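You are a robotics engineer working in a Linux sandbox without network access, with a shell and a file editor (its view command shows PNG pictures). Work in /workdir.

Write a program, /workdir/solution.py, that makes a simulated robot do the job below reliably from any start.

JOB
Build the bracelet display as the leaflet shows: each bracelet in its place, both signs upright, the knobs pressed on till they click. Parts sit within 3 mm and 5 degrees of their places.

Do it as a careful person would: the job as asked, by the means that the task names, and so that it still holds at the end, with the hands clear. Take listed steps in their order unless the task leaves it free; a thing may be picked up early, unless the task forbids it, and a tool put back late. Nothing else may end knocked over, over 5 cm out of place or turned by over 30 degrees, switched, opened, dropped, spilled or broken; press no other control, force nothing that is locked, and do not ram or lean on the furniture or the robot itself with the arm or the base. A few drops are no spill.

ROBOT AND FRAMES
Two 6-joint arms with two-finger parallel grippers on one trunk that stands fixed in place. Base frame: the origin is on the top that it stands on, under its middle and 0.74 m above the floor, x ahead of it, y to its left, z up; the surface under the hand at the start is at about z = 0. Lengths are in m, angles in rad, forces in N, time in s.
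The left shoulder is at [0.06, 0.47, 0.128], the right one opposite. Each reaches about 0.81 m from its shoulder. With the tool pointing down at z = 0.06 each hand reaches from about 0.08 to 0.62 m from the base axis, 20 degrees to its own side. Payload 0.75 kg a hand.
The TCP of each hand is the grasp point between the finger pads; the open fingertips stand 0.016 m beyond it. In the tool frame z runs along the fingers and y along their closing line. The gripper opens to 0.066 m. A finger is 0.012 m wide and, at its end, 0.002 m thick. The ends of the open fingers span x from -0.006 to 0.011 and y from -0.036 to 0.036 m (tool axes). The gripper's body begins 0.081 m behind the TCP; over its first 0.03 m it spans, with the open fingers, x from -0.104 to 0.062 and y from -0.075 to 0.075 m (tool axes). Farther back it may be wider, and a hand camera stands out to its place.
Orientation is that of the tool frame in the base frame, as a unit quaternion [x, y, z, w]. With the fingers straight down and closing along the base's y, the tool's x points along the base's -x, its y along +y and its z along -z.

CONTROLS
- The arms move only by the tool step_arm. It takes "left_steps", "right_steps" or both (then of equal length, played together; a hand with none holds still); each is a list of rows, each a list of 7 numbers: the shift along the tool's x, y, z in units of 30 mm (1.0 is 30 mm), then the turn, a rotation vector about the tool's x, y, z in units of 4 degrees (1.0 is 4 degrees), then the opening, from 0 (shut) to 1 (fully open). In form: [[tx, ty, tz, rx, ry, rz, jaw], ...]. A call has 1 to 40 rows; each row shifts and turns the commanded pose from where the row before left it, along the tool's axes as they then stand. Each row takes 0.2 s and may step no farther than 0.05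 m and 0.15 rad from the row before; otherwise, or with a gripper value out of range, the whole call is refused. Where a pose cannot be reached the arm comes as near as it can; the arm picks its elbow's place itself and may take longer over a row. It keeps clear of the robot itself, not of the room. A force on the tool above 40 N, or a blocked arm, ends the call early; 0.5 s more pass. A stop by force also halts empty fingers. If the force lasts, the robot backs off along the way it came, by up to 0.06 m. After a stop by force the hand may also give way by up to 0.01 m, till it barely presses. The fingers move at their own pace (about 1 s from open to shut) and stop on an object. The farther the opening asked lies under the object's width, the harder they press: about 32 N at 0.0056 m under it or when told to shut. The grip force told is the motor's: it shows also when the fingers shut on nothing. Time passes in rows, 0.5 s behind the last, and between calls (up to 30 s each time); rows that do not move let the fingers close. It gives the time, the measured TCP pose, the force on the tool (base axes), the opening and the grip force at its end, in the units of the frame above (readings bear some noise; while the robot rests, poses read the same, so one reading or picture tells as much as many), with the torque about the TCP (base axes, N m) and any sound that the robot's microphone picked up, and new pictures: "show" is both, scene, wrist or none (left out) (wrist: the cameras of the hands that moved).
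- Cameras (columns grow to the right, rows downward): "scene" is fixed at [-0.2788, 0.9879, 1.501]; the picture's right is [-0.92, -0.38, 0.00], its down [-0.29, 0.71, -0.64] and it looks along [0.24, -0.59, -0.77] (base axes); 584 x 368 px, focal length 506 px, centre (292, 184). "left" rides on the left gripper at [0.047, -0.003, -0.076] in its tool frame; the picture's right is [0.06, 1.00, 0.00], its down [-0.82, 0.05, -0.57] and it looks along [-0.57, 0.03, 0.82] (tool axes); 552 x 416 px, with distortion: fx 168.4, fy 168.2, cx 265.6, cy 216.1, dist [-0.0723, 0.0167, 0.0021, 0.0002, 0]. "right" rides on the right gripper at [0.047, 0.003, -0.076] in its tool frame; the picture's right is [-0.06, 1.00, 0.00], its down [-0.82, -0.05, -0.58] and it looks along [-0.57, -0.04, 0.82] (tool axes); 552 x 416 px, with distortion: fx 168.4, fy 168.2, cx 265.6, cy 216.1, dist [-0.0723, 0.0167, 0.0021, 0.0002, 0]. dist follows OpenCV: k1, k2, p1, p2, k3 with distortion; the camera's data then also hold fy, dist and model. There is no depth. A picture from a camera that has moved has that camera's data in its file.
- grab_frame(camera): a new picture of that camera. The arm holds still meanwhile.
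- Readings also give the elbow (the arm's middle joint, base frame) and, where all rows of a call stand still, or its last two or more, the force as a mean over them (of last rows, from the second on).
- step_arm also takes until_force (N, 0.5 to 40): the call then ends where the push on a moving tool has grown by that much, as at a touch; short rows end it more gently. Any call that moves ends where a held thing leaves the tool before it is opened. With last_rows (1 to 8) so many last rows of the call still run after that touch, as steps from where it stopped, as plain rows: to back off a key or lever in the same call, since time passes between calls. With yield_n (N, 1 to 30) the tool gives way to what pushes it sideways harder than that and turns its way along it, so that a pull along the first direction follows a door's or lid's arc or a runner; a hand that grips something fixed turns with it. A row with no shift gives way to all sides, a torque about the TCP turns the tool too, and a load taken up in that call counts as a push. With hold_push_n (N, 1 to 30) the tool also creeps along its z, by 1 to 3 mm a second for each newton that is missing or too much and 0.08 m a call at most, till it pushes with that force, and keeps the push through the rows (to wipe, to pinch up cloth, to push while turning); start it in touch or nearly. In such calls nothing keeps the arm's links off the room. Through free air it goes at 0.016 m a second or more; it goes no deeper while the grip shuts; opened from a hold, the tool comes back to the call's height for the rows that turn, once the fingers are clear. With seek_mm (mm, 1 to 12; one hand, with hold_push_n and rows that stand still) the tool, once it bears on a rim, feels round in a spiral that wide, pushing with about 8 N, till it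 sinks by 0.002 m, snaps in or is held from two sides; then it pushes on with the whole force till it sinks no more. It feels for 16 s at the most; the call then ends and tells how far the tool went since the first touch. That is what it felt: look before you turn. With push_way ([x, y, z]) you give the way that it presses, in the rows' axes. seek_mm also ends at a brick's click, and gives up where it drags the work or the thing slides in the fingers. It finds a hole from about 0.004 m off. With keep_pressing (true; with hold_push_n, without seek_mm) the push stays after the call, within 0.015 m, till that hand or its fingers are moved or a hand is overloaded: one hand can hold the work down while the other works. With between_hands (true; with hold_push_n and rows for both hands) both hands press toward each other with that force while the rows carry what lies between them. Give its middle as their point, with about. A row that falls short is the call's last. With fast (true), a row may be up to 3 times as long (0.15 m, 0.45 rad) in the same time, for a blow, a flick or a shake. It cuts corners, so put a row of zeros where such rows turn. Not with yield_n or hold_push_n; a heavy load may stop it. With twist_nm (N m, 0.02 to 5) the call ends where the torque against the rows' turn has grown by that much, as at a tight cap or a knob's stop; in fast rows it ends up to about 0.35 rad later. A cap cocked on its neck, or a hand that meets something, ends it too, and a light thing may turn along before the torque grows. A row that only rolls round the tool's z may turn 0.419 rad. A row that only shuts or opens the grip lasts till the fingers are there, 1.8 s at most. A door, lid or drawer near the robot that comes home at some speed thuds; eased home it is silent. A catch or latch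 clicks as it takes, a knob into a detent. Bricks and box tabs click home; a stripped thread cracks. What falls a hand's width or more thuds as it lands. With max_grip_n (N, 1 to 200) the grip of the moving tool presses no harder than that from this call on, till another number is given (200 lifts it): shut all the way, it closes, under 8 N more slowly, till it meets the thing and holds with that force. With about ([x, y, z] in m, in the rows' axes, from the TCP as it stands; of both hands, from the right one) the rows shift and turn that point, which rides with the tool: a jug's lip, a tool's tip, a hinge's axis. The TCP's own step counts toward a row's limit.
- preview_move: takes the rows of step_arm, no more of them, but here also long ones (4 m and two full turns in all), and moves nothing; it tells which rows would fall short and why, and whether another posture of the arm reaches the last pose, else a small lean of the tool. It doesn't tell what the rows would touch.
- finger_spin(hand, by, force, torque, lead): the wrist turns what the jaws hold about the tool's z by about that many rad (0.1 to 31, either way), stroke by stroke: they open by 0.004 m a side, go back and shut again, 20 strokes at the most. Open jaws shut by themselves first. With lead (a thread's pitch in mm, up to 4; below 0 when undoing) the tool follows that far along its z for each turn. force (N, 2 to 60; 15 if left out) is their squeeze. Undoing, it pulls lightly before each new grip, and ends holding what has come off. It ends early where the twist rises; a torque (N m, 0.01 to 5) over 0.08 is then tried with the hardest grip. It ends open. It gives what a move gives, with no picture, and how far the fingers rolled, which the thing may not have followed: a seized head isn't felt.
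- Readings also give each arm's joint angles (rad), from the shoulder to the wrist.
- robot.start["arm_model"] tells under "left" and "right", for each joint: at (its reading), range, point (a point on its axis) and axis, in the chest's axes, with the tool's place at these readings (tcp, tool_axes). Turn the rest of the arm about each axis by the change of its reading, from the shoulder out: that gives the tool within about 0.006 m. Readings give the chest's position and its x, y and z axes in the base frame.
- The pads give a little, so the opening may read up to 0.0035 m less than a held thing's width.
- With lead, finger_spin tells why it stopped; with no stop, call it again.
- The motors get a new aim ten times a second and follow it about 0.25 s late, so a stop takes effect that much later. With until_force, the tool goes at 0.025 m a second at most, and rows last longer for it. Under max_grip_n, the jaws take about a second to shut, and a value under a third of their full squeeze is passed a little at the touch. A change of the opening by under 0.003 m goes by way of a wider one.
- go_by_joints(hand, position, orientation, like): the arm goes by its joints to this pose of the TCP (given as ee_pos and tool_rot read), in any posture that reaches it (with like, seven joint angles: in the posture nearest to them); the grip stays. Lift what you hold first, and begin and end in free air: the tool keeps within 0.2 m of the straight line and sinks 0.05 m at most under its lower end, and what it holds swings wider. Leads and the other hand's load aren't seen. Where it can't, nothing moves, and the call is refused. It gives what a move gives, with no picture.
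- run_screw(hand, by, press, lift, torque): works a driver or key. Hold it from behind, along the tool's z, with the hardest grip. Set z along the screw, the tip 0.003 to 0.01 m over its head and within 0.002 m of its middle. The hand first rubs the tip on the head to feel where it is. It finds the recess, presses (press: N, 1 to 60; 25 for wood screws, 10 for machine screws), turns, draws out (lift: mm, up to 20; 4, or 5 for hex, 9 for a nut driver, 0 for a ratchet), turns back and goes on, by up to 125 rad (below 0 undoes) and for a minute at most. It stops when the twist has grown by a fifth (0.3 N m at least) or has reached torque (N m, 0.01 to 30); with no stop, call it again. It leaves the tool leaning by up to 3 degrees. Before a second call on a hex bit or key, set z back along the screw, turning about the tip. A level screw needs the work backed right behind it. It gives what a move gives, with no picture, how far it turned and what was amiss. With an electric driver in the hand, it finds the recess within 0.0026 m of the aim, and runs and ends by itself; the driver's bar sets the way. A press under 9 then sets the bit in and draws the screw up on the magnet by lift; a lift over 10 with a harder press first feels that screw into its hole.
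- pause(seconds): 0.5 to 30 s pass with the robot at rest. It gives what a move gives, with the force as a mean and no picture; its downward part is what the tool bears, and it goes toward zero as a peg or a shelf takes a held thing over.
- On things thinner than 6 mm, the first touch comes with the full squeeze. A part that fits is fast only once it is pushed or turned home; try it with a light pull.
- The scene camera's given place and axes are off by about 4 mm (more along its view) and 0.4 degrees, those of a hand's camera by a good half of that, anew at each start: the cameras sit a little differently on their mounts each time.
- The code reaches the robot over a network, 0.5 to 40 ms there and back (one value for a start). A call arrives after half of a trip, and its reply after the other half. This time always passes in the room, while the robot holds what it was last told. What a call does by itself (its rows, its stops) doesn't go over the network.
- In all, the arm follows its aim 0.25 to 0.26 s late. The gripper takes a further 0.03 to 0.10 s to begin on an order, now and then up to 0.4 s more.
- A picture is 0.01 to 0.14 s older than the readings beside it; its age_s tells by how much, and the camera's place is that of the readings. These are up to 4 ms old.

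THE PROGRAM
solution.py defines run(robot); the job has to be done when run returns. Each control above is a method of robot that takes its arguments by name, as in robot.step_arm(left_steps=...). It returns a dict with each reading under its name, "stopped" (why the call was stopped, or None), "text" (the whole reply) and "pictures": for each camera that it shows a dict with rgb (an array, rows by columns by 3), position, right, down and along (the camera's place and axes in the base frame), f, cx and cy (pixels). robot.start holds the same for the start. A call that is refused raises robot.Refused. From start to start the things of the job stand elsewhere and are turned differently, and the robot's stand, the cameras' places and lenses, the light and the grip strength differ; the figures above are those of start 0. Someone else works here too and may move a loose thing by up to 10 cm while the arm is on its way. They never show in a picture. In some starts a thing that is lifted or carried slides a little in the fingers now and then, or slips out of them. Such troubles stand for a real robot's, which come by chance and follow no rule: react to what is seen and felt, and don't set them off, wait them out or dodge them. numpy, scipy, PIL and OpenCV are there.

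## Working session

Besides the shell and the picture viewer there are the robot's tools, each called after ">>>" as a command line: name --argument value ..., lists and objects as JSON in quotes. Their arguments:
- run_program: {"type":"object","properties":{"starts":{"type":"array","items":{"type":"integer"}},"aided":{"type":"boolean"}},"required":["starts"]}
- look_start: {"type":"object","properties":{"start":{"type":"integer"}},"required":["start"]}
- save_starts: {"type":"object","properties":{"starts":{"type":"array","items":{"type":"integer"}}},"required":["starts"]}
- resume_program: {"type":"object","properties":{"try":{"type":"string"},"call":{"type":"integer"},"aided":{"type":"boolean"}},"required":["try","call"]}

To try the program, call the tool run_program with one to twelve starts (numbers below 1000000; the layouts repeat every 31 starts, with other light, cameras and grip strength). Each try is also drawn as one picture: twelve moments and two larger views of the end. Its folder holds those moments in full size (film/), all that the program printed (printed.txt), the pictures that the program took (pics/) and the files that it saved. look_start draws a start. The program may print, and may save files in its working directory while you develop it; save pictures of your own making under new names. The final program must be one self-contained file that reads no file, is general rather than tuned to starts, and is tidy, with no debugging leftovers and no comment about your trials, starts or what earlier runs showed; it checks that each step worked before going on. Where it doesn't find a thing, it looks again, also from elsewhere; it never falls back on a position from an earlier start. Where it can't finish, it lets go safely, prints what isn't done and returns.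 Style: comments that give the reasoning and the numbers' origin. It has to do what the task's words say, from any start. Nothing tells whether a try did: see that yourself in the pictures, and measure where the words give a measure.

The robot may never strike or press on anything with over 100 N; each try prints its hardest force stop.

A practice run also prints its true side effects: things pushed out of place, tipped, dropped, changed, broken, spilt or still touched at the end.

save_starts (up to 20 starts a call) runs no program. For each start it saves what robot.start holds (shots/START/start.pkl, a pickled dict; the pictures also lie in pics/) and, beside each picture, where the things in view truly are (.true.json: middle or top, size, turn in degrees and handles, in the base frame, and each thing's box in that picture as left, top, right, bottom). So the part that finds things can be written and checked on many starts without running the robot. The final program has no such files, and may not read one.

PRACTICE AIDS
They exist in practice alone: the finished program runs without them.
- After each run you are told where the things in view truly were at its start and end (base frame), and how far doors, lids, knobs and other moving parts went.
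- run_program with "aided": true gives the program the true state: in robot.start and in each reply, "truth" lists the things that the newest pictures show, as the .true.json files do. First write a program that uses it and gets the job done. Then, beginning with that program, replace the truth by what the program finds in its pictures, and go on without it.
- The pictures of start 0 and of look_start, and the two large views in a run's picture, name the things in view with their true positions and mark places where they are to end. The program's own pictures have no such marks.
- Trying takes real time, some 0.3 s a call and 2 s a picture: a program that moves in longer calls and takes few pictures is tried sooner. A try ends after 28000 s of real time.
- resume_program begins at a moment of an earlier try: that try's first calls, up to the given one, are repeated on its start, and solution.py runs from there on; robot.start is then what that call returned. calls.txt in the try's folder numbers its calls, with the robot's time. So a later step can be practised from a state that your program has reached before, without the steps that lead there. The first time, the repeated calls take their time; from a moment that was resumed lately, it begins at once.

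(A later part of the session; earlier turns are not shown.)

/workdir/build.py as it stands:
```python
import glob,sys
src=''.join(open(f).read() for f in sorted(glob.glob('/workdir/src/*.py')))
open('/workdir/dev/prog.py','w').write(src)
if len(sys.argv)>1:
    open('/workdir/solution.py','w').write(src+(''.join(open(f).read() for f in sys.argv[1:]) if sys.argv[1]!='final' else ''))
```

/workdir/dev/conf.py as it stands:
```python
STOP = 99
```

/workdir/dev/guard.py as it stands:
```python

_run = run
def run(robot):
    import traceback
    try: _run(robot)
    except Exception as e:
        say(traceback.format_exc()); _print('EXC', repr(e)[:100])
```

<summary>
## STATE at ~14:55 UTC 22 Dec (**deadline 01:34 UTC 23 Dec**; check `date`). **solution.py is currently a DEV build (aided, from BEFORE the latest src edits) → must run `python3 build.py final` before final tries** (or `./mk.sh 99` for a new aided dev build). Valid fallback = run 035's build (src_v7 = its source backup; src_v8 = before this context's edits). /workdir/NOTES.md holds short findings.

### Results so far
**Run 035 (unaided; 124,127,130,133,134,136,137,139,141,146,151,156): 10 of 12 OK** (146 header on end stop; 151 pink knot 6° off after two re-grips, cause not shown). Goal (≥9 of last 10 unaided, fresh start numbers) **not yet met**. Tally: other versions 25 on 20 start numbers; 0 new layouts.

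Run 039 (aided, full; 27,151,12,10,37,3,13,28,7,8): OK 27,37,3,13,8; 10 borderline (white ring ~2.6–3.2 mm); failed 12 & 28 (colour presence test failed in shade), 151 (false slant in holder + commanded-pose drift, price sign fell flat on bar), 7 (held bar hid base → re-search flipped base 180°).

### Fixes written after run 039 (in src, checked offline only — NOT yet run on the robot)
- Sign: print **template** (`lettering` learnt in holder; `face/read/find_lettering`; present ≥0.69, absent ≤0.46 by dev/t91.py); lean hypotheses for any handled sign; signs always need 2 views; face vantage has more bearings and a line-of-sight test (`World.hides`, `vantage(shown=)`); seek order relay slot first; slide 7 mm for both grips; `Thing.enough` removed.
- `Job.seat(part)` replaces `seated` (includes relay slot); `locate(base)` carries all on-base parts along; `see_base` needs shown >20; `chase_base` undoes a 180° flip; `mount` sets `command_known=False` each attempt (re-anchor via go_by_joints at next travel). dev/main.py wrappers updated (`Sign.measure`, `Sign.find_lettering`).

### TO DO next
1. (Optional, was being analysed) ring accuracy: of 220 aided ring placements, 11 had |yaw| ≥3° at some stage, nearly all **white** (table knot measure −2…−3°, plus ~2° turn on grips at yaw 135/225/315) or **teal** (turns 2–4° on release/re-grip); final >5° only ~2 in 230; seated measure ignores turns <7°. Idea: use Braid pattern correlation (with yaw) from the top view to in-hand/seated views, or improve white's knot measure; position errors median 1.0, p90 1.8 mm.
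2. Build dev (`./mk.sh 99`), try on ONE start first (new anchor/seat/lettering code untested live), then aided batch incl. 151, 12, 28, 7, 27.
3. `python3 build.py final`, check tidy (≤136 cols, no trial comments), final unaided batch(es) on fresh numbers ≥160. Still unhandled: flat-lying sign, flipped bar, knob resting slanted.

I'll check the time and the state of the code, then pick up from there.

```bash
cd /workdir; ls; wc -l src/*; cat mk.sh; ls runs | tail -15
```

```text
build.py
dev
mk.sh
mont.py
pics
runs
shots
show.sh
solution.py
src
src_v1
src_v2
src_v3
src_v4
src_v5
src_v6
src_v7
src_v8
start0
tmp
   143 src/10_core.py
   272 src/20_pictures.py
   110 src/22_ringfit.py
   436 src/25_parts.py
   208 src/30_arm.py
    89 src/40_calibration.py
   208 src/50_world.py
   170 src/60_eyes.py
   355 src/70_job.py
  1991 total
#!/bin/bash
# mk.sh [STOP [rundir checkpoint]] : dev build
cd /workdir
echo "STOP = ${1:-99}" > dev/conf.py
if [ -n "$2" ]; then c=$(grep "^CHECKPOINT $3 " $2/out.txt | head -1 | cut -d' ' -f4); echo "RESUME = ('/workdir/$2', $3, $c)" >> dev/conf.py; echo call $c; fi
[ -n "$SKIP" ] && echo "SKIP = $SKIP" >> dev/conf.py
[ -n "$DROP" ] && echo "DROP = $DROP" >> dev/conf.py
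[ -n "$PER" ] && echo "import os as _os; globals().update(($PER).get(int(_os.getcwd().split('start')[-1]), {}))" >> dev/conf.py
python3 build.py dev/logtail.py dev/main.py dev/conf.py dev/guard.py && python3 -c "import ast;ast.parse(open('solution.py').read())"
038_start13
038_start15
038_start22
038_start27
038_start6
039_start10
039_start12
039_start13
039_start151
039_start27
039_start28
039_start3
039_start37
039_start7
039_start8
```

```bash
cd /workdir; cat src/70_job.py
```

```text
# ------------------------------------------------------------------ the job

class Job(Eyes):
    """Mounts one part after the other."""

    ATTEMPTS = 24      # a knob that has dropped and lies askew may take a dozen looks and carries

    def see_base(self, views):
        """Measure the base anew, with the rolls and the bar on it: it may have been shifted, and the calibration is a millimetre or
        two out in some postures. The last picture sets its pose; the cameras of the others are put right by it."""
        others = self.world.known(self.base)
        riders = [part for part in self.parts if part.mounted and isinstance(part, (Roll, Bar))]
        level = flat(*self.base.pose[:2, 3], heading(self.base.pose))
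        spread = [5 * MM, 5 * MM, 2 * MM, 0.005, 0.005, 0.02]
        fits = [(view, Fit(self.base, level, [view], spread, 18, others=others, riders=riders)) for view in views]
        fits = [(view, fit.pose) for view, fit in fits if fit.support > 0.6 and fit.shown > 20]
        if fits:
            self.locate(self.base, fits[-1][1])
        for view, pose in fits:
            view.pose, view.covers = self.base.pose @ inverse(pose) @ view.pose, {}
        return bool(fits)

    def chase_base(self, arm):
        """Look round for the base, which isn't where it was; from high enough to be clear of the display, wherever that is."""
        before, self.base.last_seen = self.base.pose, self.base.pose[:3, 3]
        found = self.look_around(self.base, arm, 0.22)
        if self.base.pose[:3, 0] @ before[:3, 0] < 0:      # with its pegs covered it looks the same both ways round
            self.locate(self.base, self.base.pose @ turn(2, np.pi))
        return found

    def seat(self, part):
        """The place or the spare slot on the base in which the part is, if any."""
        for seat in [part.place, *(part.slots or [])]:
            if np.linalg.norm((self.base.pose @ seat - part.pose)[:3, 3]) < 15 * MM:
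                return seat

    def see_part(self, part, views, reach, spreads, enough=0.5):
        """Measure a part that isn't held. Gives the step from where it was thought to be."""
        pose, support = part.measure(views, part.pose, self.world.known(part), reach, spreads)
        # From afar a knob looks much the same however it lies, and so does the bar, flat or rolled; a wrong way fits under 0.9.
        if support < 0.9 and isinstance(part, (Knob, Bar)) and spreads is part.spreads:
            place = flat(*apply(pose, 10 * MM * UP)[:2], heading(pose), 22 * MM * part.on_base())
            pose, support = max((pose, support), part.recognise(views, place, self.world.known(part)), key=lambda fit: fit[1])
        if support < enough:
            part.lose()
            raise Interrupted("it isn't where it was")
        change, part.pose = difference(pose, part.pose), pose
        return change

    def see_held(self, move, lifted=True):
        """Check that the part is still in the fingers, and measure how it sits there."""
        arm, part = move.arm, move.arm.part
        if not self.holds(move):
            raise Interrupted("it isn't in the fingers")
        view = arm.look()
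        arm.held = part.measure_held(view, arm.held, self.world.known(part), lifted)
        part.pose = view.tool @ arm.held
        return view

    @staticmethod
    def holds(move):
        """The pads give by up to 3.5 mm; shut on nothing, the opening reads under 0.5 mm."""
        return move.arm.part is not None and abs(move.arm.opening - move.grip.width) < 5 * MM and move.arm.opening > 0.7 * MM

    def examine(self, part, move):
        """Measure the part from two sides. False if it lies otherwise than the move was planned for."""
        arm, grip, point, seated = move.arm, move.grip, part.pose[:3, 3], self.seat(part) is not None
        hover = shift(z=part.rise(grip)) @ part.pose @ move.approach
        if isinstance(part, Sign):      # its height and tilt show only in its face
            facing = min(wrap(heading(part.pose) - self.bearing(arm, point) + np.array([0.5, -0.5]) * np.pi) / DEG, key=abs)
            bearings = facing + np.array([0, 20, -20, 180, 160, 200])
            corners = part.face(part.pose @ part.middle)[[0, 0, -1, -1], [0, -1, 0, -1]]
            poses = [self.vantage(arm, point + 0.02 * UP, bearings, 40, [0, 45, -45, 90, -90], shown=corners), hover]
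        elif not isinstance(part, Bracelet):
            sides = hover @ shift(0, np.array([-60, 60, -35, 35]) * MM, -30 * MM)
            costs = self.world.cost(arm, sides, grip.opening) + [0, 0, 1, 1]
            poses = [sides[costs.argmin()] if costs.min() < np.inf else None, hover]
        elif seated:      # the roll hides its far half
            poses = [self.vantage(arm, point, side * np.array([70, 45, 20]), 20, side * np.array([70, 115, 25]), 0.14)
                     for side in (1, -1)]
        else:             # straight from above its knot shows best, and an error in the camera's height does no harm
            poses = [self.vantage(arm, point, 0, 0, [0, 45, -45, 90, -90])]
        views = [view for pose in poses for view in self.look_from(arm, pose)] or self.look_from(arm, hover)
        if len(views) < (2 if isinstance(part, Sign) else 1):
            raise Interrupted("no clear view of it")
        if seated and not self.see_base(views) and self.chase_base(arm):
            return False
        change = self.see_part(part, views, 6 * MM if seated else 12 * MM, part.seated_spreads if seated else part.spreads)
        part.mounted = seated and part.in_place(self.base.pose)
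        return np.linalg.norm(change[:3]) < 15 * MM and np.linalg.norm(change[3:]) < 12 * DEG

    def take(self, part, move):
        """Go down round the part, and shut the fingers on it."""
        arm, grip, pose = move.arm, move.grip, part.pose
        rise = part.rise(grip)
        self.travel(arm, shift(z=rise) @ pose @ move.approach)
        arm.settle(shift(z=rise - 18 * MM) @ pose @ move.approach)
        # A last look tells whether things have stayed put; the grasp goes by the better measure from before.
        view = arm.look()
        if part.on_base():
            self.see_base([view])
            pose = part.pose
        else:      # across the view, postures differ by up to 4.5 mm in where they show a thing
            change = self.see_part(part, [view], 10 * MM, [SNUG], 0.3)
            if np.linalg.norm(np.cross(change[:3], unit(pose[:3, 3] - view.pose[:3, 3]))) > 5.5 * MM:
                raise Interrupted("it has been moved")
        part.pose = part.taken_from = pose
        for stop in (move.approach, move.grasp) if grip.back else (move.grasp,):
            arm.follow(arm.line(pose @ stop, 6 * MM))
            if (arm.tool() - pose @ stop)[2, 3] > 5 * MM or np.linalg.norm(arm.settle(pose @ stop)) > 5 * MM:
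                raise Interrupted("the fingers are held up")
        held = inverse(arm.tool()) @ pose
        held[1, 3] -= apply(held @ move.grasp, TIP)[1]      # the fingers centre it
        arm.grip(0)
        arm.part, arm.held = part, held
        self.see_held(move, lifted=False)

    def lower(self, arm, goal, height, step=5 * MM):
        """Take the held part to this height over the goal."""
        arm.follow(arm.line(shift(z=height) @ goal @ inverse(arm.held), step))

    def steady(self, arm, goal, height):
        arm.settle(shift(z=height) @ goal @ inverse(arm.held), arm.held[:3, 3])

    @staticmethod
    def height(arm, goal):
        return (arm.tool() @ arm.held - goal)[2, 3]

    def feel_down(self, arm, goal):
        """Lower the part 5 mm at a time, so that it never presses hard, however it has slid in the fingers. Where it stays
        behind, lift it off, as friction would hold it, and try beside that spot, in a sunflower's spiral, and a little turned."""
        part = arm.part
        while (height := self.height(arm, goal)) > part.home:
            for k in range(16):
                x, y = part.astray * np.sqrt(k / 15) * np.array([np.cos(2.4 * k), np.sin(2.4 * k)])
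                heights = height + np.array([3, 3, -1, -5] if k else [-5]) * MM
                arm.follow(arm.solve(goal @ flat(x, y, np.sin(1.7 * k) * DEG, heights) @ inverse(arm.held))[0])
                if self.height(arm, goal) < max(height - 2.5 * MM, part.home):
                    break
            else:
                return False
        return True

    def insert(self, move):
        """Lower the held part into its place; False if it doesn't go home."""
        slid = move.final and move.grip.pinch
        arm, part, goal = move.arm, move.arm.part, self.base.pose @ move.goal @ shift(-2.5 * MM * slid)
        self.steady(arm, goal, part.depth + 4 * MM)
        if isinstance(part, Bracelet):
            self.lower(arm, goal, 14 * MM, 6 * MM)
            if self.height(arm, goal) > 22 * MM:      # it has caught on the roll
                return False
            self.centre(move)
            return True
        home = self.feel_down(arm, goal)
        if isinstance(part, Knob):
            return self.click(arm, goal)
        if slid:
            self.slide(move, shift(z=max(self.height(arm, goal) - 2.5 * MM, 1.5 * MM)) @ goal, goal[:3, 0])
        elif home:
            self.lower(arm, goal, 0)
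        return home or isinstance(part, Sign)      # a slot can't be missed: that sign has slid down in the fingers, and is in

    @staticmethod
    def slide(move, pose, way):
        """Slide a sign from this pose along its slot, off the stop behind it and up against the other. Let go there, it drops in.

        A pinched sign swivels where a corner meets a stop, so that can't be felt. That is why it is always aimed 2.5 mm over
        one stop and then slid; the swivel takes its foot 3 mm farther.
        """
        arm = move.arm
        tool = shift(*7 * MM * way[:2]) @ pose @ inverse(arm.held)
        arm.follow(arm.line(tool, 2 * MM), still=1)
        if move.grip.pinch:      # in dropping it may come to lean on a rail: a second pinch sets it upright
            arm.grip(8 * MM)
            arm.settle(tool)
            arm.grip(0)

    def centre(self, move):
        """Bring a bracelet round its roll to just over its place. If it touched, it would drag those below along; and it
        may hang up to 6 mm lower than it seems."""
        self.see_held(move)
        self.steady(move.arm, self.base.pose @ move.goal, 6.5 * MM)

    @staticmethod
    def click(arm, goal):
        """Press the knob harder and harder until it is heard to snap on; that takes about 10 N."""
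        for force in (0, 4, 8, 12, 16, 20):
            arm.press(goal @ inverse(arm.held), force)
            if any("snap" in sound or "click" in sound for sound in arm.heard):
                arm.part.mounted = True
                arm.press(arm.tool(), 0)
                return True
        return False

    def release(self, move, goal):
        """Let go of the part, which is now at the goal, and rise clear of it."""
        arm, part = move.arm, move.arm.part
        tool = arm.tool()
        arm.part, part.pose = None, goal
        arm.grip(move.grip.opening)
        back = tool @ inverse(move.grasp) @ move.approach
        if move.grip.back:
            arm.follow(arm.line(shift(z=5 * MM) @ back, 6 * MM))
        arm.follow(arm.line(shift(z=part.rise(move.grip)) @ back, 10 * MM))

    def set_down(self, move, goal):
        """Put the held part down on the table, or back where it was."""
        arm = move.arm
        clear = 20 * MM + (goal[2, 3] > 5 * MM) * arm.part.depth
        self.travel(arm, shift(z=clear) @ goal @ inverse(arm.held))
        self.see_held(move)
        self.steady(arm, goal, clear - 10 * MM)
        self.lower(arm, goal, 0)
        self.release(move, goal)

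    def deliver(self, move):
        """Carry the held part to its place and fit it, with the base and the part in one picture."""
        arm, part = move.arm, move.arm.part
        searched = False
        for _ in range(4):
            self.travel(arm, shift(z=part.depth + 20 * MM) @ self.base.pose @ move.goal @ inverse(arm.held))
            if self.see_base([self.see_held(move)]) or searched:
                arm.heard.clear()
                if self.insert(move):
                    return self.release(move, self.base.pose @ move.goal)
                self.lower(arm, self.base.pose @ move.goal, part.depth + 20 * MM)
                if isinstance(part, Knob):      # it may have tilted in the fingers, which its round outline wouldn't show
                    break
            else:
                searched = self.chase_base(arm)
        raise Interrupted("it doesn't go into its place")

    def carry(self, part, move):
        """Take the held part to the move's goal. If it is only to be set right, a bracelet stays round its roll, and a sign
        that slants stays in its slot."""
        arm, nearly = move.arm, move.final and self.seat(part) is part.place
        off = difference(part.pose, self.base.pose @ part.place)
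        if nearly and isinstance(part, Bracelet) and np.linalg.norm(off[3:]) < 20 * DEG:
            self.lower(arm, part.pose, 10 * MM)
            self.centre(move)
            return self.release(move, self.base.pose @ move.goal)
        if nearly and isinstance(part, Sign) and abs(part.pose[2, 0]) > 3 * DEG:
            self.slide(move, part.pose, -np.sign(part.pose[2, 0]) * part.pose[:3, 0])
            return self.release(move, self.base.pose @ move.goal)
        self.lower(arm, part.pose, part.rise(move.grip), 8 * MM)
        self.see_held(move)
        if move.fitted:
            self.deliver(move)
        else:
            self.set_down(move, move.goal)

    def recover(self, move):
        """After trouble: put back what is still held, or failing that on a free spot, and get the hand clear."""
        arm, part = move.arm, move.arm.part
        for attempt in range(6):
            try:
                if self.holds(move):
                    goal = part.taken_from
                    for spot in self.world.free_spots(part, count=attempt - 1):
                        goal = shift(*(spot - goal[:2, 3]), -apply(goal, np.vstack(part.hull()))[:, 2].min()) @ goal
                    arm.rise(30 * MM)
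                    self.set_down(move, goal)
                elif arm.part is not None:
                    arm.part, part.pose = None, arm.tool() @ arm.held
                    place = self.base.pose @ part.place
                    if np.linalg.norm((part.pose - place)[:2, 3]) < 15 * MM:      # it may have dropped into its place
                        part.pose = place
                    else:
                        part.lose()
                arm.grip(max(move.grip.opening, arm.opening))
                return arm.rise(max(0.14 - apply(arm.tool(), TIP)[2], 30 * MM))
            except Interrupted as trouble:
                print(f"  and then: {trouble}")
        raise Interrupted(f"the {arm.side} hand doesn't get clear")

    def seek(self, part):
        """Find a part that is not known or has been lost. A sign is too thin to be searched for, but it can only stand in a
        slot: once it has been handled, those of the display are tried in turn with that of the holder."""
        handled = part.taken_from is not None
        if isinstance(part, Sign) and handled and (slot := next(part.slots_in_turn)) is not None:
            part.pose = self.base.pose @ slot
        elif not self.look_for(self.holder if isinstance(part, Sign) else part):
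            if not handled:
                raise Interrupted(f"the {part.name} is not to be found")
            part.pose = self.base.pose @ part.place      # it isn't on the table, so it may have dropped into its place

    def mount(self, part):
        """Go on until the part is seen in its place; after any trouble, begin again from how things lie then."""
        for _ in range(self.ATTEMPTS):
            if part.pose is None:
                self.seek(part)
            if part.fallen() and not part.falls:
                raise Interrupted(f"the {part.name} has fallen over")
            move = plan(self.world, part, self.base.pose)
            if move.cost == np.inf:
                print(f"{part.name}: no grasp is in reach and clear")
                part.lose()
                continue
            try:
                self.clear_way(move.arm)
                move.arm.grip(move.grip.opening)
                move.arm.command_known = False      # over a thousand rows, the sum of them drifts by 3 mm
                if self.examine(part, move) and not part.mounted:
                    self.take(part, move)
                    self.carry(part, move)
                    if move.final and not part.mounted:
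                        part.times_fitted += 1
                        self.examine(part, move)
            except Interrupted as trouble:
                print(f"{part.name}: {trouble}")
                if part.pose is not None:
                    part.failed.append(((move.arm, move.grip), move.index))
                self.recover(move)
            if part.mounted:
                return
        raise Interrupted(f"the {part.name} won't go into its place")

    def finish(self):
        """Park the hands. What one of them still holds is first lowered till it rests on something, and let go."""
        for arm in self.arms:
            if arm.part is not None:
                arm.part.pose = arm.tool() @ arm.held
                with contextlib.suppress(Interrupted):      # a stop by force is as good as arriving
                    arm.follow(arm.line(shift(z=-arm.part.bounds()[0][2]) @ arm.tool(), 8 * MM), until_force=15)
                arm.grip(FULL_OPENING)
                arm.part = None
                arm.rise(0.1)
        self.clear_way()

    def share_out(self):
        """Of two parts that are alike, the one farther left goes to the place farther left."""
        for a, b in itertools.combinations(self.parts, 2):
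            if a.name == b.name and a.pose is not None and b.pose is not None:
                if (a.pose[1, 3] > b.pose[1, 3]) != ((self.base.pose @ a.place)[1, 3] > (self.base.pose @ b.place)[1, 3]):
                    a.pose, b.pose = b.pose, a.pose


def run(robot):
    job = Job(robot)
    try:
        job.begin()
        job.share_out()
        for part in job.parts:
            job.mount(part)
    except Interrupted as trouble:
        print(f"Giving up: {trouble}.")
    try:
        job.finish()
    except Interrupted as trouble:
        print(f"The hands could not be parked: {trouble}.")
    missing = [part.name for part in job.parts if not part.mounted]
    print("Not done: " + ", ".join(missing) if missing else "The display is built.")
```

```bash
cd /workdir; cat src/60_eyes.py; cat src/30_arm.py
```

```text
# ------------------------------------------------------------------ finding the things

class Eyes:
    """Looks with the hand cameras, and keeps the world up to date."""

    SURVEY = [(0.34, 0), (0.16, -12), (0.47, 12)]    # x and lean of the hand: together they show the arm's half of the table
    ASIDE = [0, 0.07, -0.07]                         # each further survey is made from elsewhere
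    # Bearing, lean and spin for calibrating: they differ in every joint, and are mirrored for the left arm. The last four are spares.
    POSTURES = [(0, 10, 70), (-30, 45, -140), (30, 45, -70), (70, 45, -70), (0, -10, 0), (30, 45, 140), (-70, 45, 70),
                (-30, 25, 0), (0, 45, 0), (45, 20, 0), (0, 25, -70)]

    def __init__(self, robot):
        self.robot = robot
        self.arms = [Arm(robot, "right"), Arm(robot, "left")]
        self.world, self.calibration = World(self.arms), Calibration(self.arms)
        self.base, self.leaflet, self.holder, self.parts = Base("base"), Leaflet("leaflet"), Holder("sign holder"), parts_in_order()
        self.world.things = [self.base, self.leaflet, self.holder] + self.parts

    def travel(self, arm, pose):
        """Through free air to the pose."""
        joints, room = arm.solve(pose)
        if room < -0.05:
            raise Interrupted("a pose is out of reach")
        arm.parked = False
        arm.anchor()
        arm.follow(self.world.route(arm, joints), still=1)

    def clear_way(self, arm=None):
        """Every other arm goes aside, and is high enough there to be clear of all that stands on the table."""
        for other in self.arms:
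            if other is not arm and not other.parked:
                self.travel(other, hand_pose([0.26, 0.45 * np.sign(other.shoulder[1]), 0.26]))
                other.parked = True

    def look_from(self, arm, pose):
        """A list with the picture from this pose; an empty one if the arm can't get there."""
        if pose is None:
            return []
        try:
            self.clear_way(arm)
            self.travel(arm, pose)
        except Interrupted:
            return []
        return [arm.look()]

    @staticmethod
    def bearing(arm, point):
        return np.arctan2(*(point - arm.shoulder)[1::-1])

    def vantage(self, arm, point, bearings, lean, spins, lowest=0.115, shown=None):
        """The best pose near this one from which the camera looks at the point; angles in degrees, and the bearing counts from
        the shoulder's. The fingertips stay above the lowest height: that of the tallest loose part, wherever that may be.
        shown: points that nothing may hide."""
        off, bearing, spin, farther = (a.ravel() for a in np.meshgrid([0, 10, -10, 20, -20], bearings, spins, np.arange(0, 0.1, 0.03)))
        distance = 0.1 + farther + max(lowest - point[2], 0.04)
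        # The camera sits 76 mm behind the TCP, and 47 mm aside.
        poses = (flat(*point[:2], bearing * DEG + self.bearing(arm, point), point[2]) @ turn(1, np.pi - (lean + off) * DEG)
                 @ turn(2, spin * DEG) @ shift(-40 * MM, 0, 76 * MM - distance))
        costs = (self.world.cost(arm, poses, arm.opening, [arm.part])
                 + np.abs(off) / 20 + np.abs(bearing - bearing[0]) / 100 + np.abs(spin - spin[0]) / 200 + 10 * farther)
        costs[apply(poses, TIP)[:, 2] < lowest] = np.inf
        if shown is not None:
            costs[self.world.hides(shown, apply(poses, arm.mount[:3, 3]))] = np.inf
        return poses[costs.argmin()] if costs.min() < 4 else None

    def survey(self, arm, aside):
        """Pictures of the arm's half of the table, from 0.24 m up."""
        y = (-0.29 if arm.side == "right" else 0.16) + aside
        for x, lean in self.SURVEY:
            yield from self.look_from(arm, hand_pose([x, y, 0.24], 0, lean * DEG))

    def find(self, thing, views, low=WORK_AREA[0], high=WORK_AREA[1]):
        """Search the pictures for a thing on the table."""
        others = [other for other in self.world.known(thing) if not (thing is self.base and other.mounted or
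                                                                     thing is self.holder and isinstance(other, Sign))]
        levels = [0] + [22 * MM] * (isinstance(thing, Part) and thing.taken_from is not None)      # it may have fallen on the base
        places = [place for level in levels if views for stencils, yaws in thing.patterns()
                  for place in search(views, thing.paint, stencils, yaws, low, high, others, level=level)
                  if not level or self.base.solids[0].distance(self.base.pose, place[1][:3, 3] - 10 * MM * UP) < 0]
        found = []
        for score, place in places:
            near = [view for view in views if view.shows(view.project(apply(place, lathe([(15, 10)], 6)))).any()]
            near = sorted(near, key=lambda view: np.linalg.norm(view.pose[:3, 3] - place[:3, 3]))[:3]
            taken = any(solid.distance(other.pose, place[:3, 3] + 5 * MM * UP) < 0 for other in others for solid in other.solids)
            if near and not taken and score > max(0.3, 0.7 * max(score for score, _ in places)):
                pose, support = thing.recognise(near, place, others)
                found += [(support + 0.3 * score, pose)] * int(support > 0.5)
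        if found:
            self.locate(thing, max(found, key=lambda item: item[0])[1])
        return bool(found)

    def locate(self, thing, pose):
        """Note the thing's pose, and that of the parts which stand on it."""
        for part in self.parts:
            if thing is self.base and part.mounted:
                part.pose = pose @ part.place
            elif thing is self.base and part.pose is not None and part.on_base():
                part.pose = pose @ inverse(thing.pose) @ part.pose
            elif thing is self.holder and isinstance(part, Sign) and not part.mounted:
                part.pose = pose @ Holder.SLOTS[part.name]
        thing.pose = pose

    def look_around(self, thing, arm, lowest=0.115):
        """Look for the thing round the spot where it was last seen; it is moved by 10 cm at most, or has fallen there."""
        spot, views = thing.last_seen, []
        for bearing, lean in ((0, 10), (60, 25), (-60, 25)):
            new = self.look_from(arm, self.vantage(arm, spot, bearing, lean, [0, 45, -45], lowest))
            views += new
            if new and len(views) > 1 and self.find(thing, views, spot[:2] - 0.15, spot[:2] + 0.15):
                return True
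        return False

    def look_for(self, thing):
        """Look for a thing that isn't where it was: round that spot with either arm, then all over the table."""
        if thing.last_seen is not None:
            for arm in sorted(self.arms, key=lambda arm: np.linalg.norm(arm.shoulder - thing.last_seen)):
                if self.look_around(thing, arm):
                    return True
        return any(self.find(thing, [view for arm in self.arms for view in self.survey(arm, aside)]) for aside in self.ASIDE[::-1])

    def calibrate(self, arm, view):
        """Use this picture of the base to calibrate the arm."""
        def best(guesses):
            return max((Fit(self.base, guess, [view], [0.03] * 3 + [0.1] * 3, 16) for guess in guesses), key=lambda fit: fit.support)

        fit = None if self.base.pose is None else best([self.base.pose])
        if fit is None or fit.support < 0.7:
            fit = best([guess for _, place in search([view], WALNUT, Base.stencils, Base.yaws, *WORK_AREA, count=2)
                        for guess in self.base.guesses(place)])
        if fit.support < 0.7 or fit.shown < 80:
            return False
        # An arm that isn't calibrated yet sees the base up to 4 cm off; beyond that it has been moved.
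        allowed = 0.02 if self.calibration.pictures(arm) else 0.045
        if self.base.pose is None or np.linalg.norm((fit.pose - self.base.pose)[:2, 3]) > allowed:
            self.calibration.places.append(np.r_[fit.pose[:2, 3], heading(fit.pose)])
        self.calibration.see_base(view, fit)
        self.base.pose = self.calibration.base()
        return True

    def begin(self):
        """Calibrate both arms, and find the things."""
        views = []
        for arm in self.arms:
            self.calibration.see_fingers(View(self.robot.start["pictures"][arm.side], arm))
        for arm in self.arms:
            for aside in self.ASIDE:
                for view in self.survey(arm, aside):
                    views.append(view)
                    if not self.calibration.pictures(arm):
                        self.calibrate(arm, view)
                if self.base.pose is not None:
                    break
            else:
                raise Interrupted("the base is not to be found")
            if self.leaflet.pose is None:
                self.find(self.leaflet, [view.update() for view in views])
            for bearing, lean, spin in self.POSTURES:
                if self.calibration.pictures(arm) < 8:
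                    pose = self.vantage(arm, self.base.pose[:3, 3] + 0.02 * UP, arm.sign[0] * bearing, lean, [arm.sign[0] * spin], 0.14)
                    for view in self.look_from(arm, pose):
                        self.calibrate(arm, view)
            if self.calibration.pictures(arm) < 3:
                raise Interrupted(f"the {arm.side} hand's camera doesn't get to see the base")
        views = [view.update() for view in views]
        for thing in sorted(self.world.things[1:], key=lambda thing: isinstance(thing, (Bracelet, Knob))):      # the large ones first
            if not isinstance(thing, Sign):
                self.find(thing, views)
        self.world.carve(views)


# ------------------------------------------------------------------ an arm

class Interrupted(Exception):
    """A step can't go on as it was planned."""


class Arm:
    """Kinematics and motion. Joint angles are as the motors read them; poses are the true ones."""

    JOINTS = [0, 1, 3, 4, 5, 6]      # the third of the seven listed joints does not move
    COUNT = 0.0015                   # rad: one step of an encoder
    GIVE = np.array([4, 3.5, 3.5, 14, 14, 14]) / 1000      # rad per N m, from how far the joints sag under the arm's weight

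    def __init__(self, robot, side):
        self.robot, self.side = robot, side
        start = robot.start
        model = start["arm_model"][side]
        points = np.array(model["point"])
        self.shoulder = points[1] + start["chest position"]
        upper = points[3] - points[1]
        self.upper, self.fore = np.linalg.norm(upper), np.linalg.norm(points[5] - points[3])
        self.hand = np.linalg.norm(model["tcp"] - points[5])
        self.sign = np.where([1, 0, 0, 1, 0, 1], np.sign(model["axis"][0][2]), 1.0)      # the left arm is mirrored
        waist = self.sign[0] * model["at"][0]
        self.crook = np.arctan2(upper[:2] @ [np.cos(waist), np.sin(waist)], upper[2]) - model["at"][1]
        self.limits = np.array(model["range"])[self.JOINTS]
        self.offsets = np.zeros(6)      # true angles less read ones; calibration finds them
        self.heard = []
        self.take(start)
        # The task's figures for the camera's mount; calibration refines it.
        self.given_mount = shift(47 * MM, 2.9 * MM * self.sign[0], -75.4 * MM)
        self.given_mount[:3, :3] = Rotation.from_matrix(np.array(
            [[-0.06, -0.817, -0.5736], [0.9982, -0.049, -0.0348], [0, -0.5746, 0.8184]])
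            * np.outer([1, self.sign[0], 1], [self.sign[0], 1, 1])).as_matrix()
        self.mount = self.given_mount
        self.aim = self.command = self.joints
        self.command_known = False
        self.way = np.ones(6)           # which way each joint was last driven; 0: it is to stay where it is
        self.learnt = np.zeros((2, 6))  # what the lag has beyond the usual, for each way
        self.jaw, self.parked = 1.0, False
        self.part = self.held = None    # what is in the fingers, and its pose in the tool's axes

    def take(self, reply):
        self.reply = reply
        joints = np.array(reply[self.side + "_joint angles"])[self.JOINTS]
        # The tool's pose is told more finely than the angles (0.1 mm against 1.5 mrad), so it is used to refine them.
        pose = shift(*reply[self.side + "_ee_pos"])
        pose[:3, :3] = Rotation.from_quat(reply[self.side + "_tool_rot"]).as_matrix()
        gaps = difference(self.forward(joints + 1e-6 * np.eye(7, 6, -1)), pose) / np.repeat([0.1 * MM, 0.7e-3], 3)
        slopes = (gaps[1:] - gaps[0]) / 1e-6
        self.joints = joints - np.linalg.solve(slopes @ slopes.T + np.eye(6) / 1.5e-3 ** 2, slopes @ gaps[0])
        self.opening = reply[self.side + "_grip_width"]
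        self.heard += [reply["heard"]] if "heard" in reply else []

    def forward(self, angles):
        q = np.moveaxis(angles * self.sign, -1, 0)
        return (shift(*self.shoulder) @ turn(2, q[0]) @ turn(1, q[1] + self.crook) @ shift(z=self.upper)
                @ turn(1, q[2] - self.crook) @ shift(z=self.fore)
                @ turn(2, q[3]) @ turn(1, q[4]) @ turn(2, q[5]) @ shift(z=self.hand))

    def tool(self, joints=None):
        return self.forward((self.joints if joints is None else joints) + self.offsets)

    def balls(self, joints, opening, load=None):
        """Balls round the hand with its load (given in tool axes), and round the forearm and the upper arm."""
        finger = FINGER_BALLS + [0, opening / 2, 0, 0]
        tool = self.tool(joints)
        hand = moved(tool, np.vstack([finger, finger * [1, -1, 1, 1], PALM_BALLS] + ([] if load is None else [load])))
        upper_arm = shift(*self.shoulder) @ turn(2, self.sign[0] * joints[..., 0]) @ turn(1, joints[..., 1] + self.crook)
        elbow, wrist = apply(upper_arm, self.upper * UP), apply(tool, -self.hand * UP)
        links = [np.insert(a + share * (b - a), 3, 0.04, -1)      # in the pictures the links are under 8 cm thick
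                 for a, b in ((wrist, elbow), (elbow, self.shoulder)) for share in (0.2, 0.4, 0.6, 0.8, 1)]
        return hand, np.stack(links[:5], -2), np.stack(links[5:], -2)

    def solve(self, pose):
        """Joints (elbow up) for the pose(s), and the room left to the nearest limit in rad; below 0: out of reach."""
        wrist = pose[..., :3, 3] - self.hand * pose[..., :3, 2] - self.shoulder
        waist, radius = np.arctan2(wrist[..., 1], wrist[..., 0]), np.hypot(wrist[..., 0], wrist[..., 1])
        cosine = ((wrist ** 2).sum(-1) - self.upper ** 2 - self.fore ** 2) / (2 * self.upper * self.fore)
        bend = np.arccos(np.clip(cosine, -1, 1))
        rise = np.arctan2(radius, wrist[..., 2]) - np.arctan2(self.fore * np.sin(bend), self.upper + self.fore * np.cos(bend))
        rest = turn(1, -rise - bend) @ turn(2, -waist) @ pose
        joints = self.sign * np.stack([waist, rise - self.crook, bend + self.crook, np.arctan2(rest[..., 1, 2], rest[..., 0, 2]),
                                       np.arccos(np.clip(rest[..., 2, 2], -1, 1)), np.arctan2(rest[..., 2, 1], -rest[..., 2, 0])], -1)
        joints = joints - self.offsets
        room = np.minimum(joints - self.limits[:, 0], self.limits[:, 1] - joints).min(-1) - 0.06      # 0.06: the largest lag
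        # A nearly straight elbow or wrist turns small moves into wide swings.
        room = np.minimum(room, np.minimum((np.where(cosine < 1, bend, 1 - cosine) - 0.4) / 3, joints[..., 4] - 0.3))
        return joints, np.minimum(room, 1.9 - np.abs(joints[..., 3]))

    def raised(self, joints, height, inwards=0.0):
        """The posture with the tool that much higher; drawn in towards the shoulder as far as is asked, or needed."""
        tool = self.tool(joints)
        for back in np.arange(inwards, 0.2, 0.02):
            found, room = self.solve(shift(*(height * UP - back * unit(tool[:3, 3] - self.shoulder) * [1, 1, 0])) @ tool)
            if room > -0.05 and np.abs(found - joints).max() < 1.5:
                return found
        return joints

    def lag(self, joints, way):
        """How far a command has to lead the joints that are driven this way: sag and friction, as measured in free air."""
        radius = self.upper * np.sin(joints[1] + self.crook) + self.fore * np.sin(joints[1] + joints[2])
        sag = np.array([0, -49 * radius, -5, 0, 0, 0])
        friction = np.array([3, 11 + 17 * radius, 9, 3, 3, 3.5])
        return (sag + way * friction) / 1000 + (self.learnt * [1 + way, 1 - way]).sum(0) / 2

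    def rows_to(self, command):
        """The rows that take the commanded pose to these joint angles."""
        for count in itertools.count(int(np.abs(command - self.command).sum() / 0.3) + 1):
            poses = self.forward(np.linspace(self.command, command, count + 1))
            steps = inverse(poses[:-1]) @ poses[1:]
            shifts, turns = steps[:, :3, 3], Rotation.from_matrix(steps[:, :3, :3]).as_rotvec()
            if np.linalg.norm(shifts, axis=1).max() < 0.045 and np.linalg.norm(turns, axis=1).max() < 0.14:      # a row's limits
                break
        rows = np.c_[shifts / 0.03, turns / (4 * DEG), np.full(count, self.jaw)].tolist()
        self.command = command
        return rows

    def send(self, rows, **options):
        for first in range(0, len(rows), 40):
            try:
                self.take(self.robot.step_arm(**{self.side + "_steps": rows[first:first + 40]}, **options))
                trouble = self.reply["stopped"] or ("short" in self.reply["text"] and "a pose was not reached")
            except self.robot.Refused as refusal:
                trouble = str(refusal)
            if trouble:
                self.lose_command()
                raise Interrupted(trouble)

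    def lose_command(self):
        """The robot has moved the commanded pose by itself: guess it, until anchor() sets it anew."""
        self.command = self.joints + (self.lag(self.joints, self.way) + self.lag(self.joints, -self.way)) / 2
        self.command_known = False

    def anchor(self):
        """Rows are relative; go_by_joints is absolute, so it makes the commanded pose known. Free air only."""
        if not self.command_known:
            pose = self.forward(self.command)
            with contextlib.suppress(self.robot.Refused):      # then the guess has to do until the next time
                self.take(self.robot.go_by_joints(hand=self.side, position=pose[:3, 3].tolist(),
                                                  orientation=Rotation.from_matrix(pose[:3, :3]).as_quat().tolist(),
                                                  like=np.insert(self.command, 2, 0).tolist()))
                self.command_known = not self.reply["stopped"]

    def follow(self, path, still=0, **options):
        """Drive through these joint angles, each joint led by its lag."""
        rows, last, self.aim = [], self.joints, path[-1]
        for joints in path:
            moving = np.abs(joints - last) > self.COUNT
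            self.way = np.where(moving, np.sign(joints - last), self.way)
            last = np.where(moving, joints, last)
            rows += self.rows_to(joints + self.lag(joints, self.way))
        self.send(rows + [[0.0] * 6 + [self.jaw]] * still, **options)

    def line(self, pose, step=0.02, start=None):
        """Joints along the straight line to the pose."""
        start = self.tool() if start is None else start
        way = difference(pose, start)
        count = int(max(np.linalg.norm(way[:3]) / step, np.linalg.norm(way[3:]) / 0.12)) + 1
        joints, room = self.solve(np.array([nudged(start, way * k / count) for k in range(1, count + 1)]))
        if room.min() < -0.05 or np.abs(np.diff(joints, axis=0)).max(initial=0) > 1:
            raise Interrupted("a pose is out of reach")
        return joints

    def rise(self, height):
        """Straight up, as far as the arm reaches."""
        for step in np.diff(np.linspace(0, height, int(height / 0.04) + 2)):
            self.follow(np.linspace(self.joints, self.raised(self.joints, step), 4)[1:])

    def settle(self, pose, point=TIP):
        """Come to rest with this point of the tool within 0.5 mm of its place, and 1.5 mm of its height; gives the error left.

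        What is left in free air is lag that wasn't allowed for, and is learnt; not so if the tool stays too high: that is a touch.
        """
        before, held_up = self.learnt.copy(), 0
        for _ in range(12):
            self.learnt = np.clip(self.learnt + 0.5 * np.array([self.way > 0, self.way < 0]) * (self.aim - self.joints), -0.015, 0.015)
            error = apply(self.tool(), point) - apply(pose, point)
            held_up = held_up + 1 if error[2] > 1.5 * MM else 0
            off = np.hypot(*error[:2]) if abs(error[2]) < 1.5 * MM else np.inf
            if held_up == 5:
                self.learnt = before
            if held_up == 5 or off < 0.5 * MM:
                break
            aim = self.solve(pose)[0]
            if off < 3 * MM:      # the large joints stick, and then jump by 2 mm: they are relieved, and the wrist does the rest
                levers = (apply(self.tool(self.joints + 1e-6 * np.eye(6)[3:5]), point) - apply(self.tool(), point))[:, :2] / 1e-6
                aim[:5] = self.joints[:5] - np.r_[0, 0, 0, np.linalg.solve(levers.T, error[:2])]
                self.way = self.way * (np.abs(aim - self.joints) > self.COUNT)
            self.follow([aim])
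        return error

    def press(self, pose, force):
        """Press straight down from this pose. A command that just lay lower would push outwards too, as the joints give unequally."""
        joints = self.solve(pose)[0]
        levers = (self.tool(joints) - self.tool(joints + 1e-6 * np.eye(6)))[:, 2, 3] / 1e-6
        self.way = np.where(np.abs(levers) > 0.02, np.sign(levers), self.way)
        self.send(self.rows_to(joints + self.lag(joints, self.way) + self.GIVE * levers * force))

    def grip(self, opening):
        """A row that only moves the fingers lasts till they are there."""
        self.jaw = float(np.clip(opening / FULL_OPENING, 0, 1))
        self.send([[0.0] * 6 + [self.jaw]])

    def look(self):
        return View(self.robot.grab_frame(camera=self.side)["pictures"][self.side], self)
```

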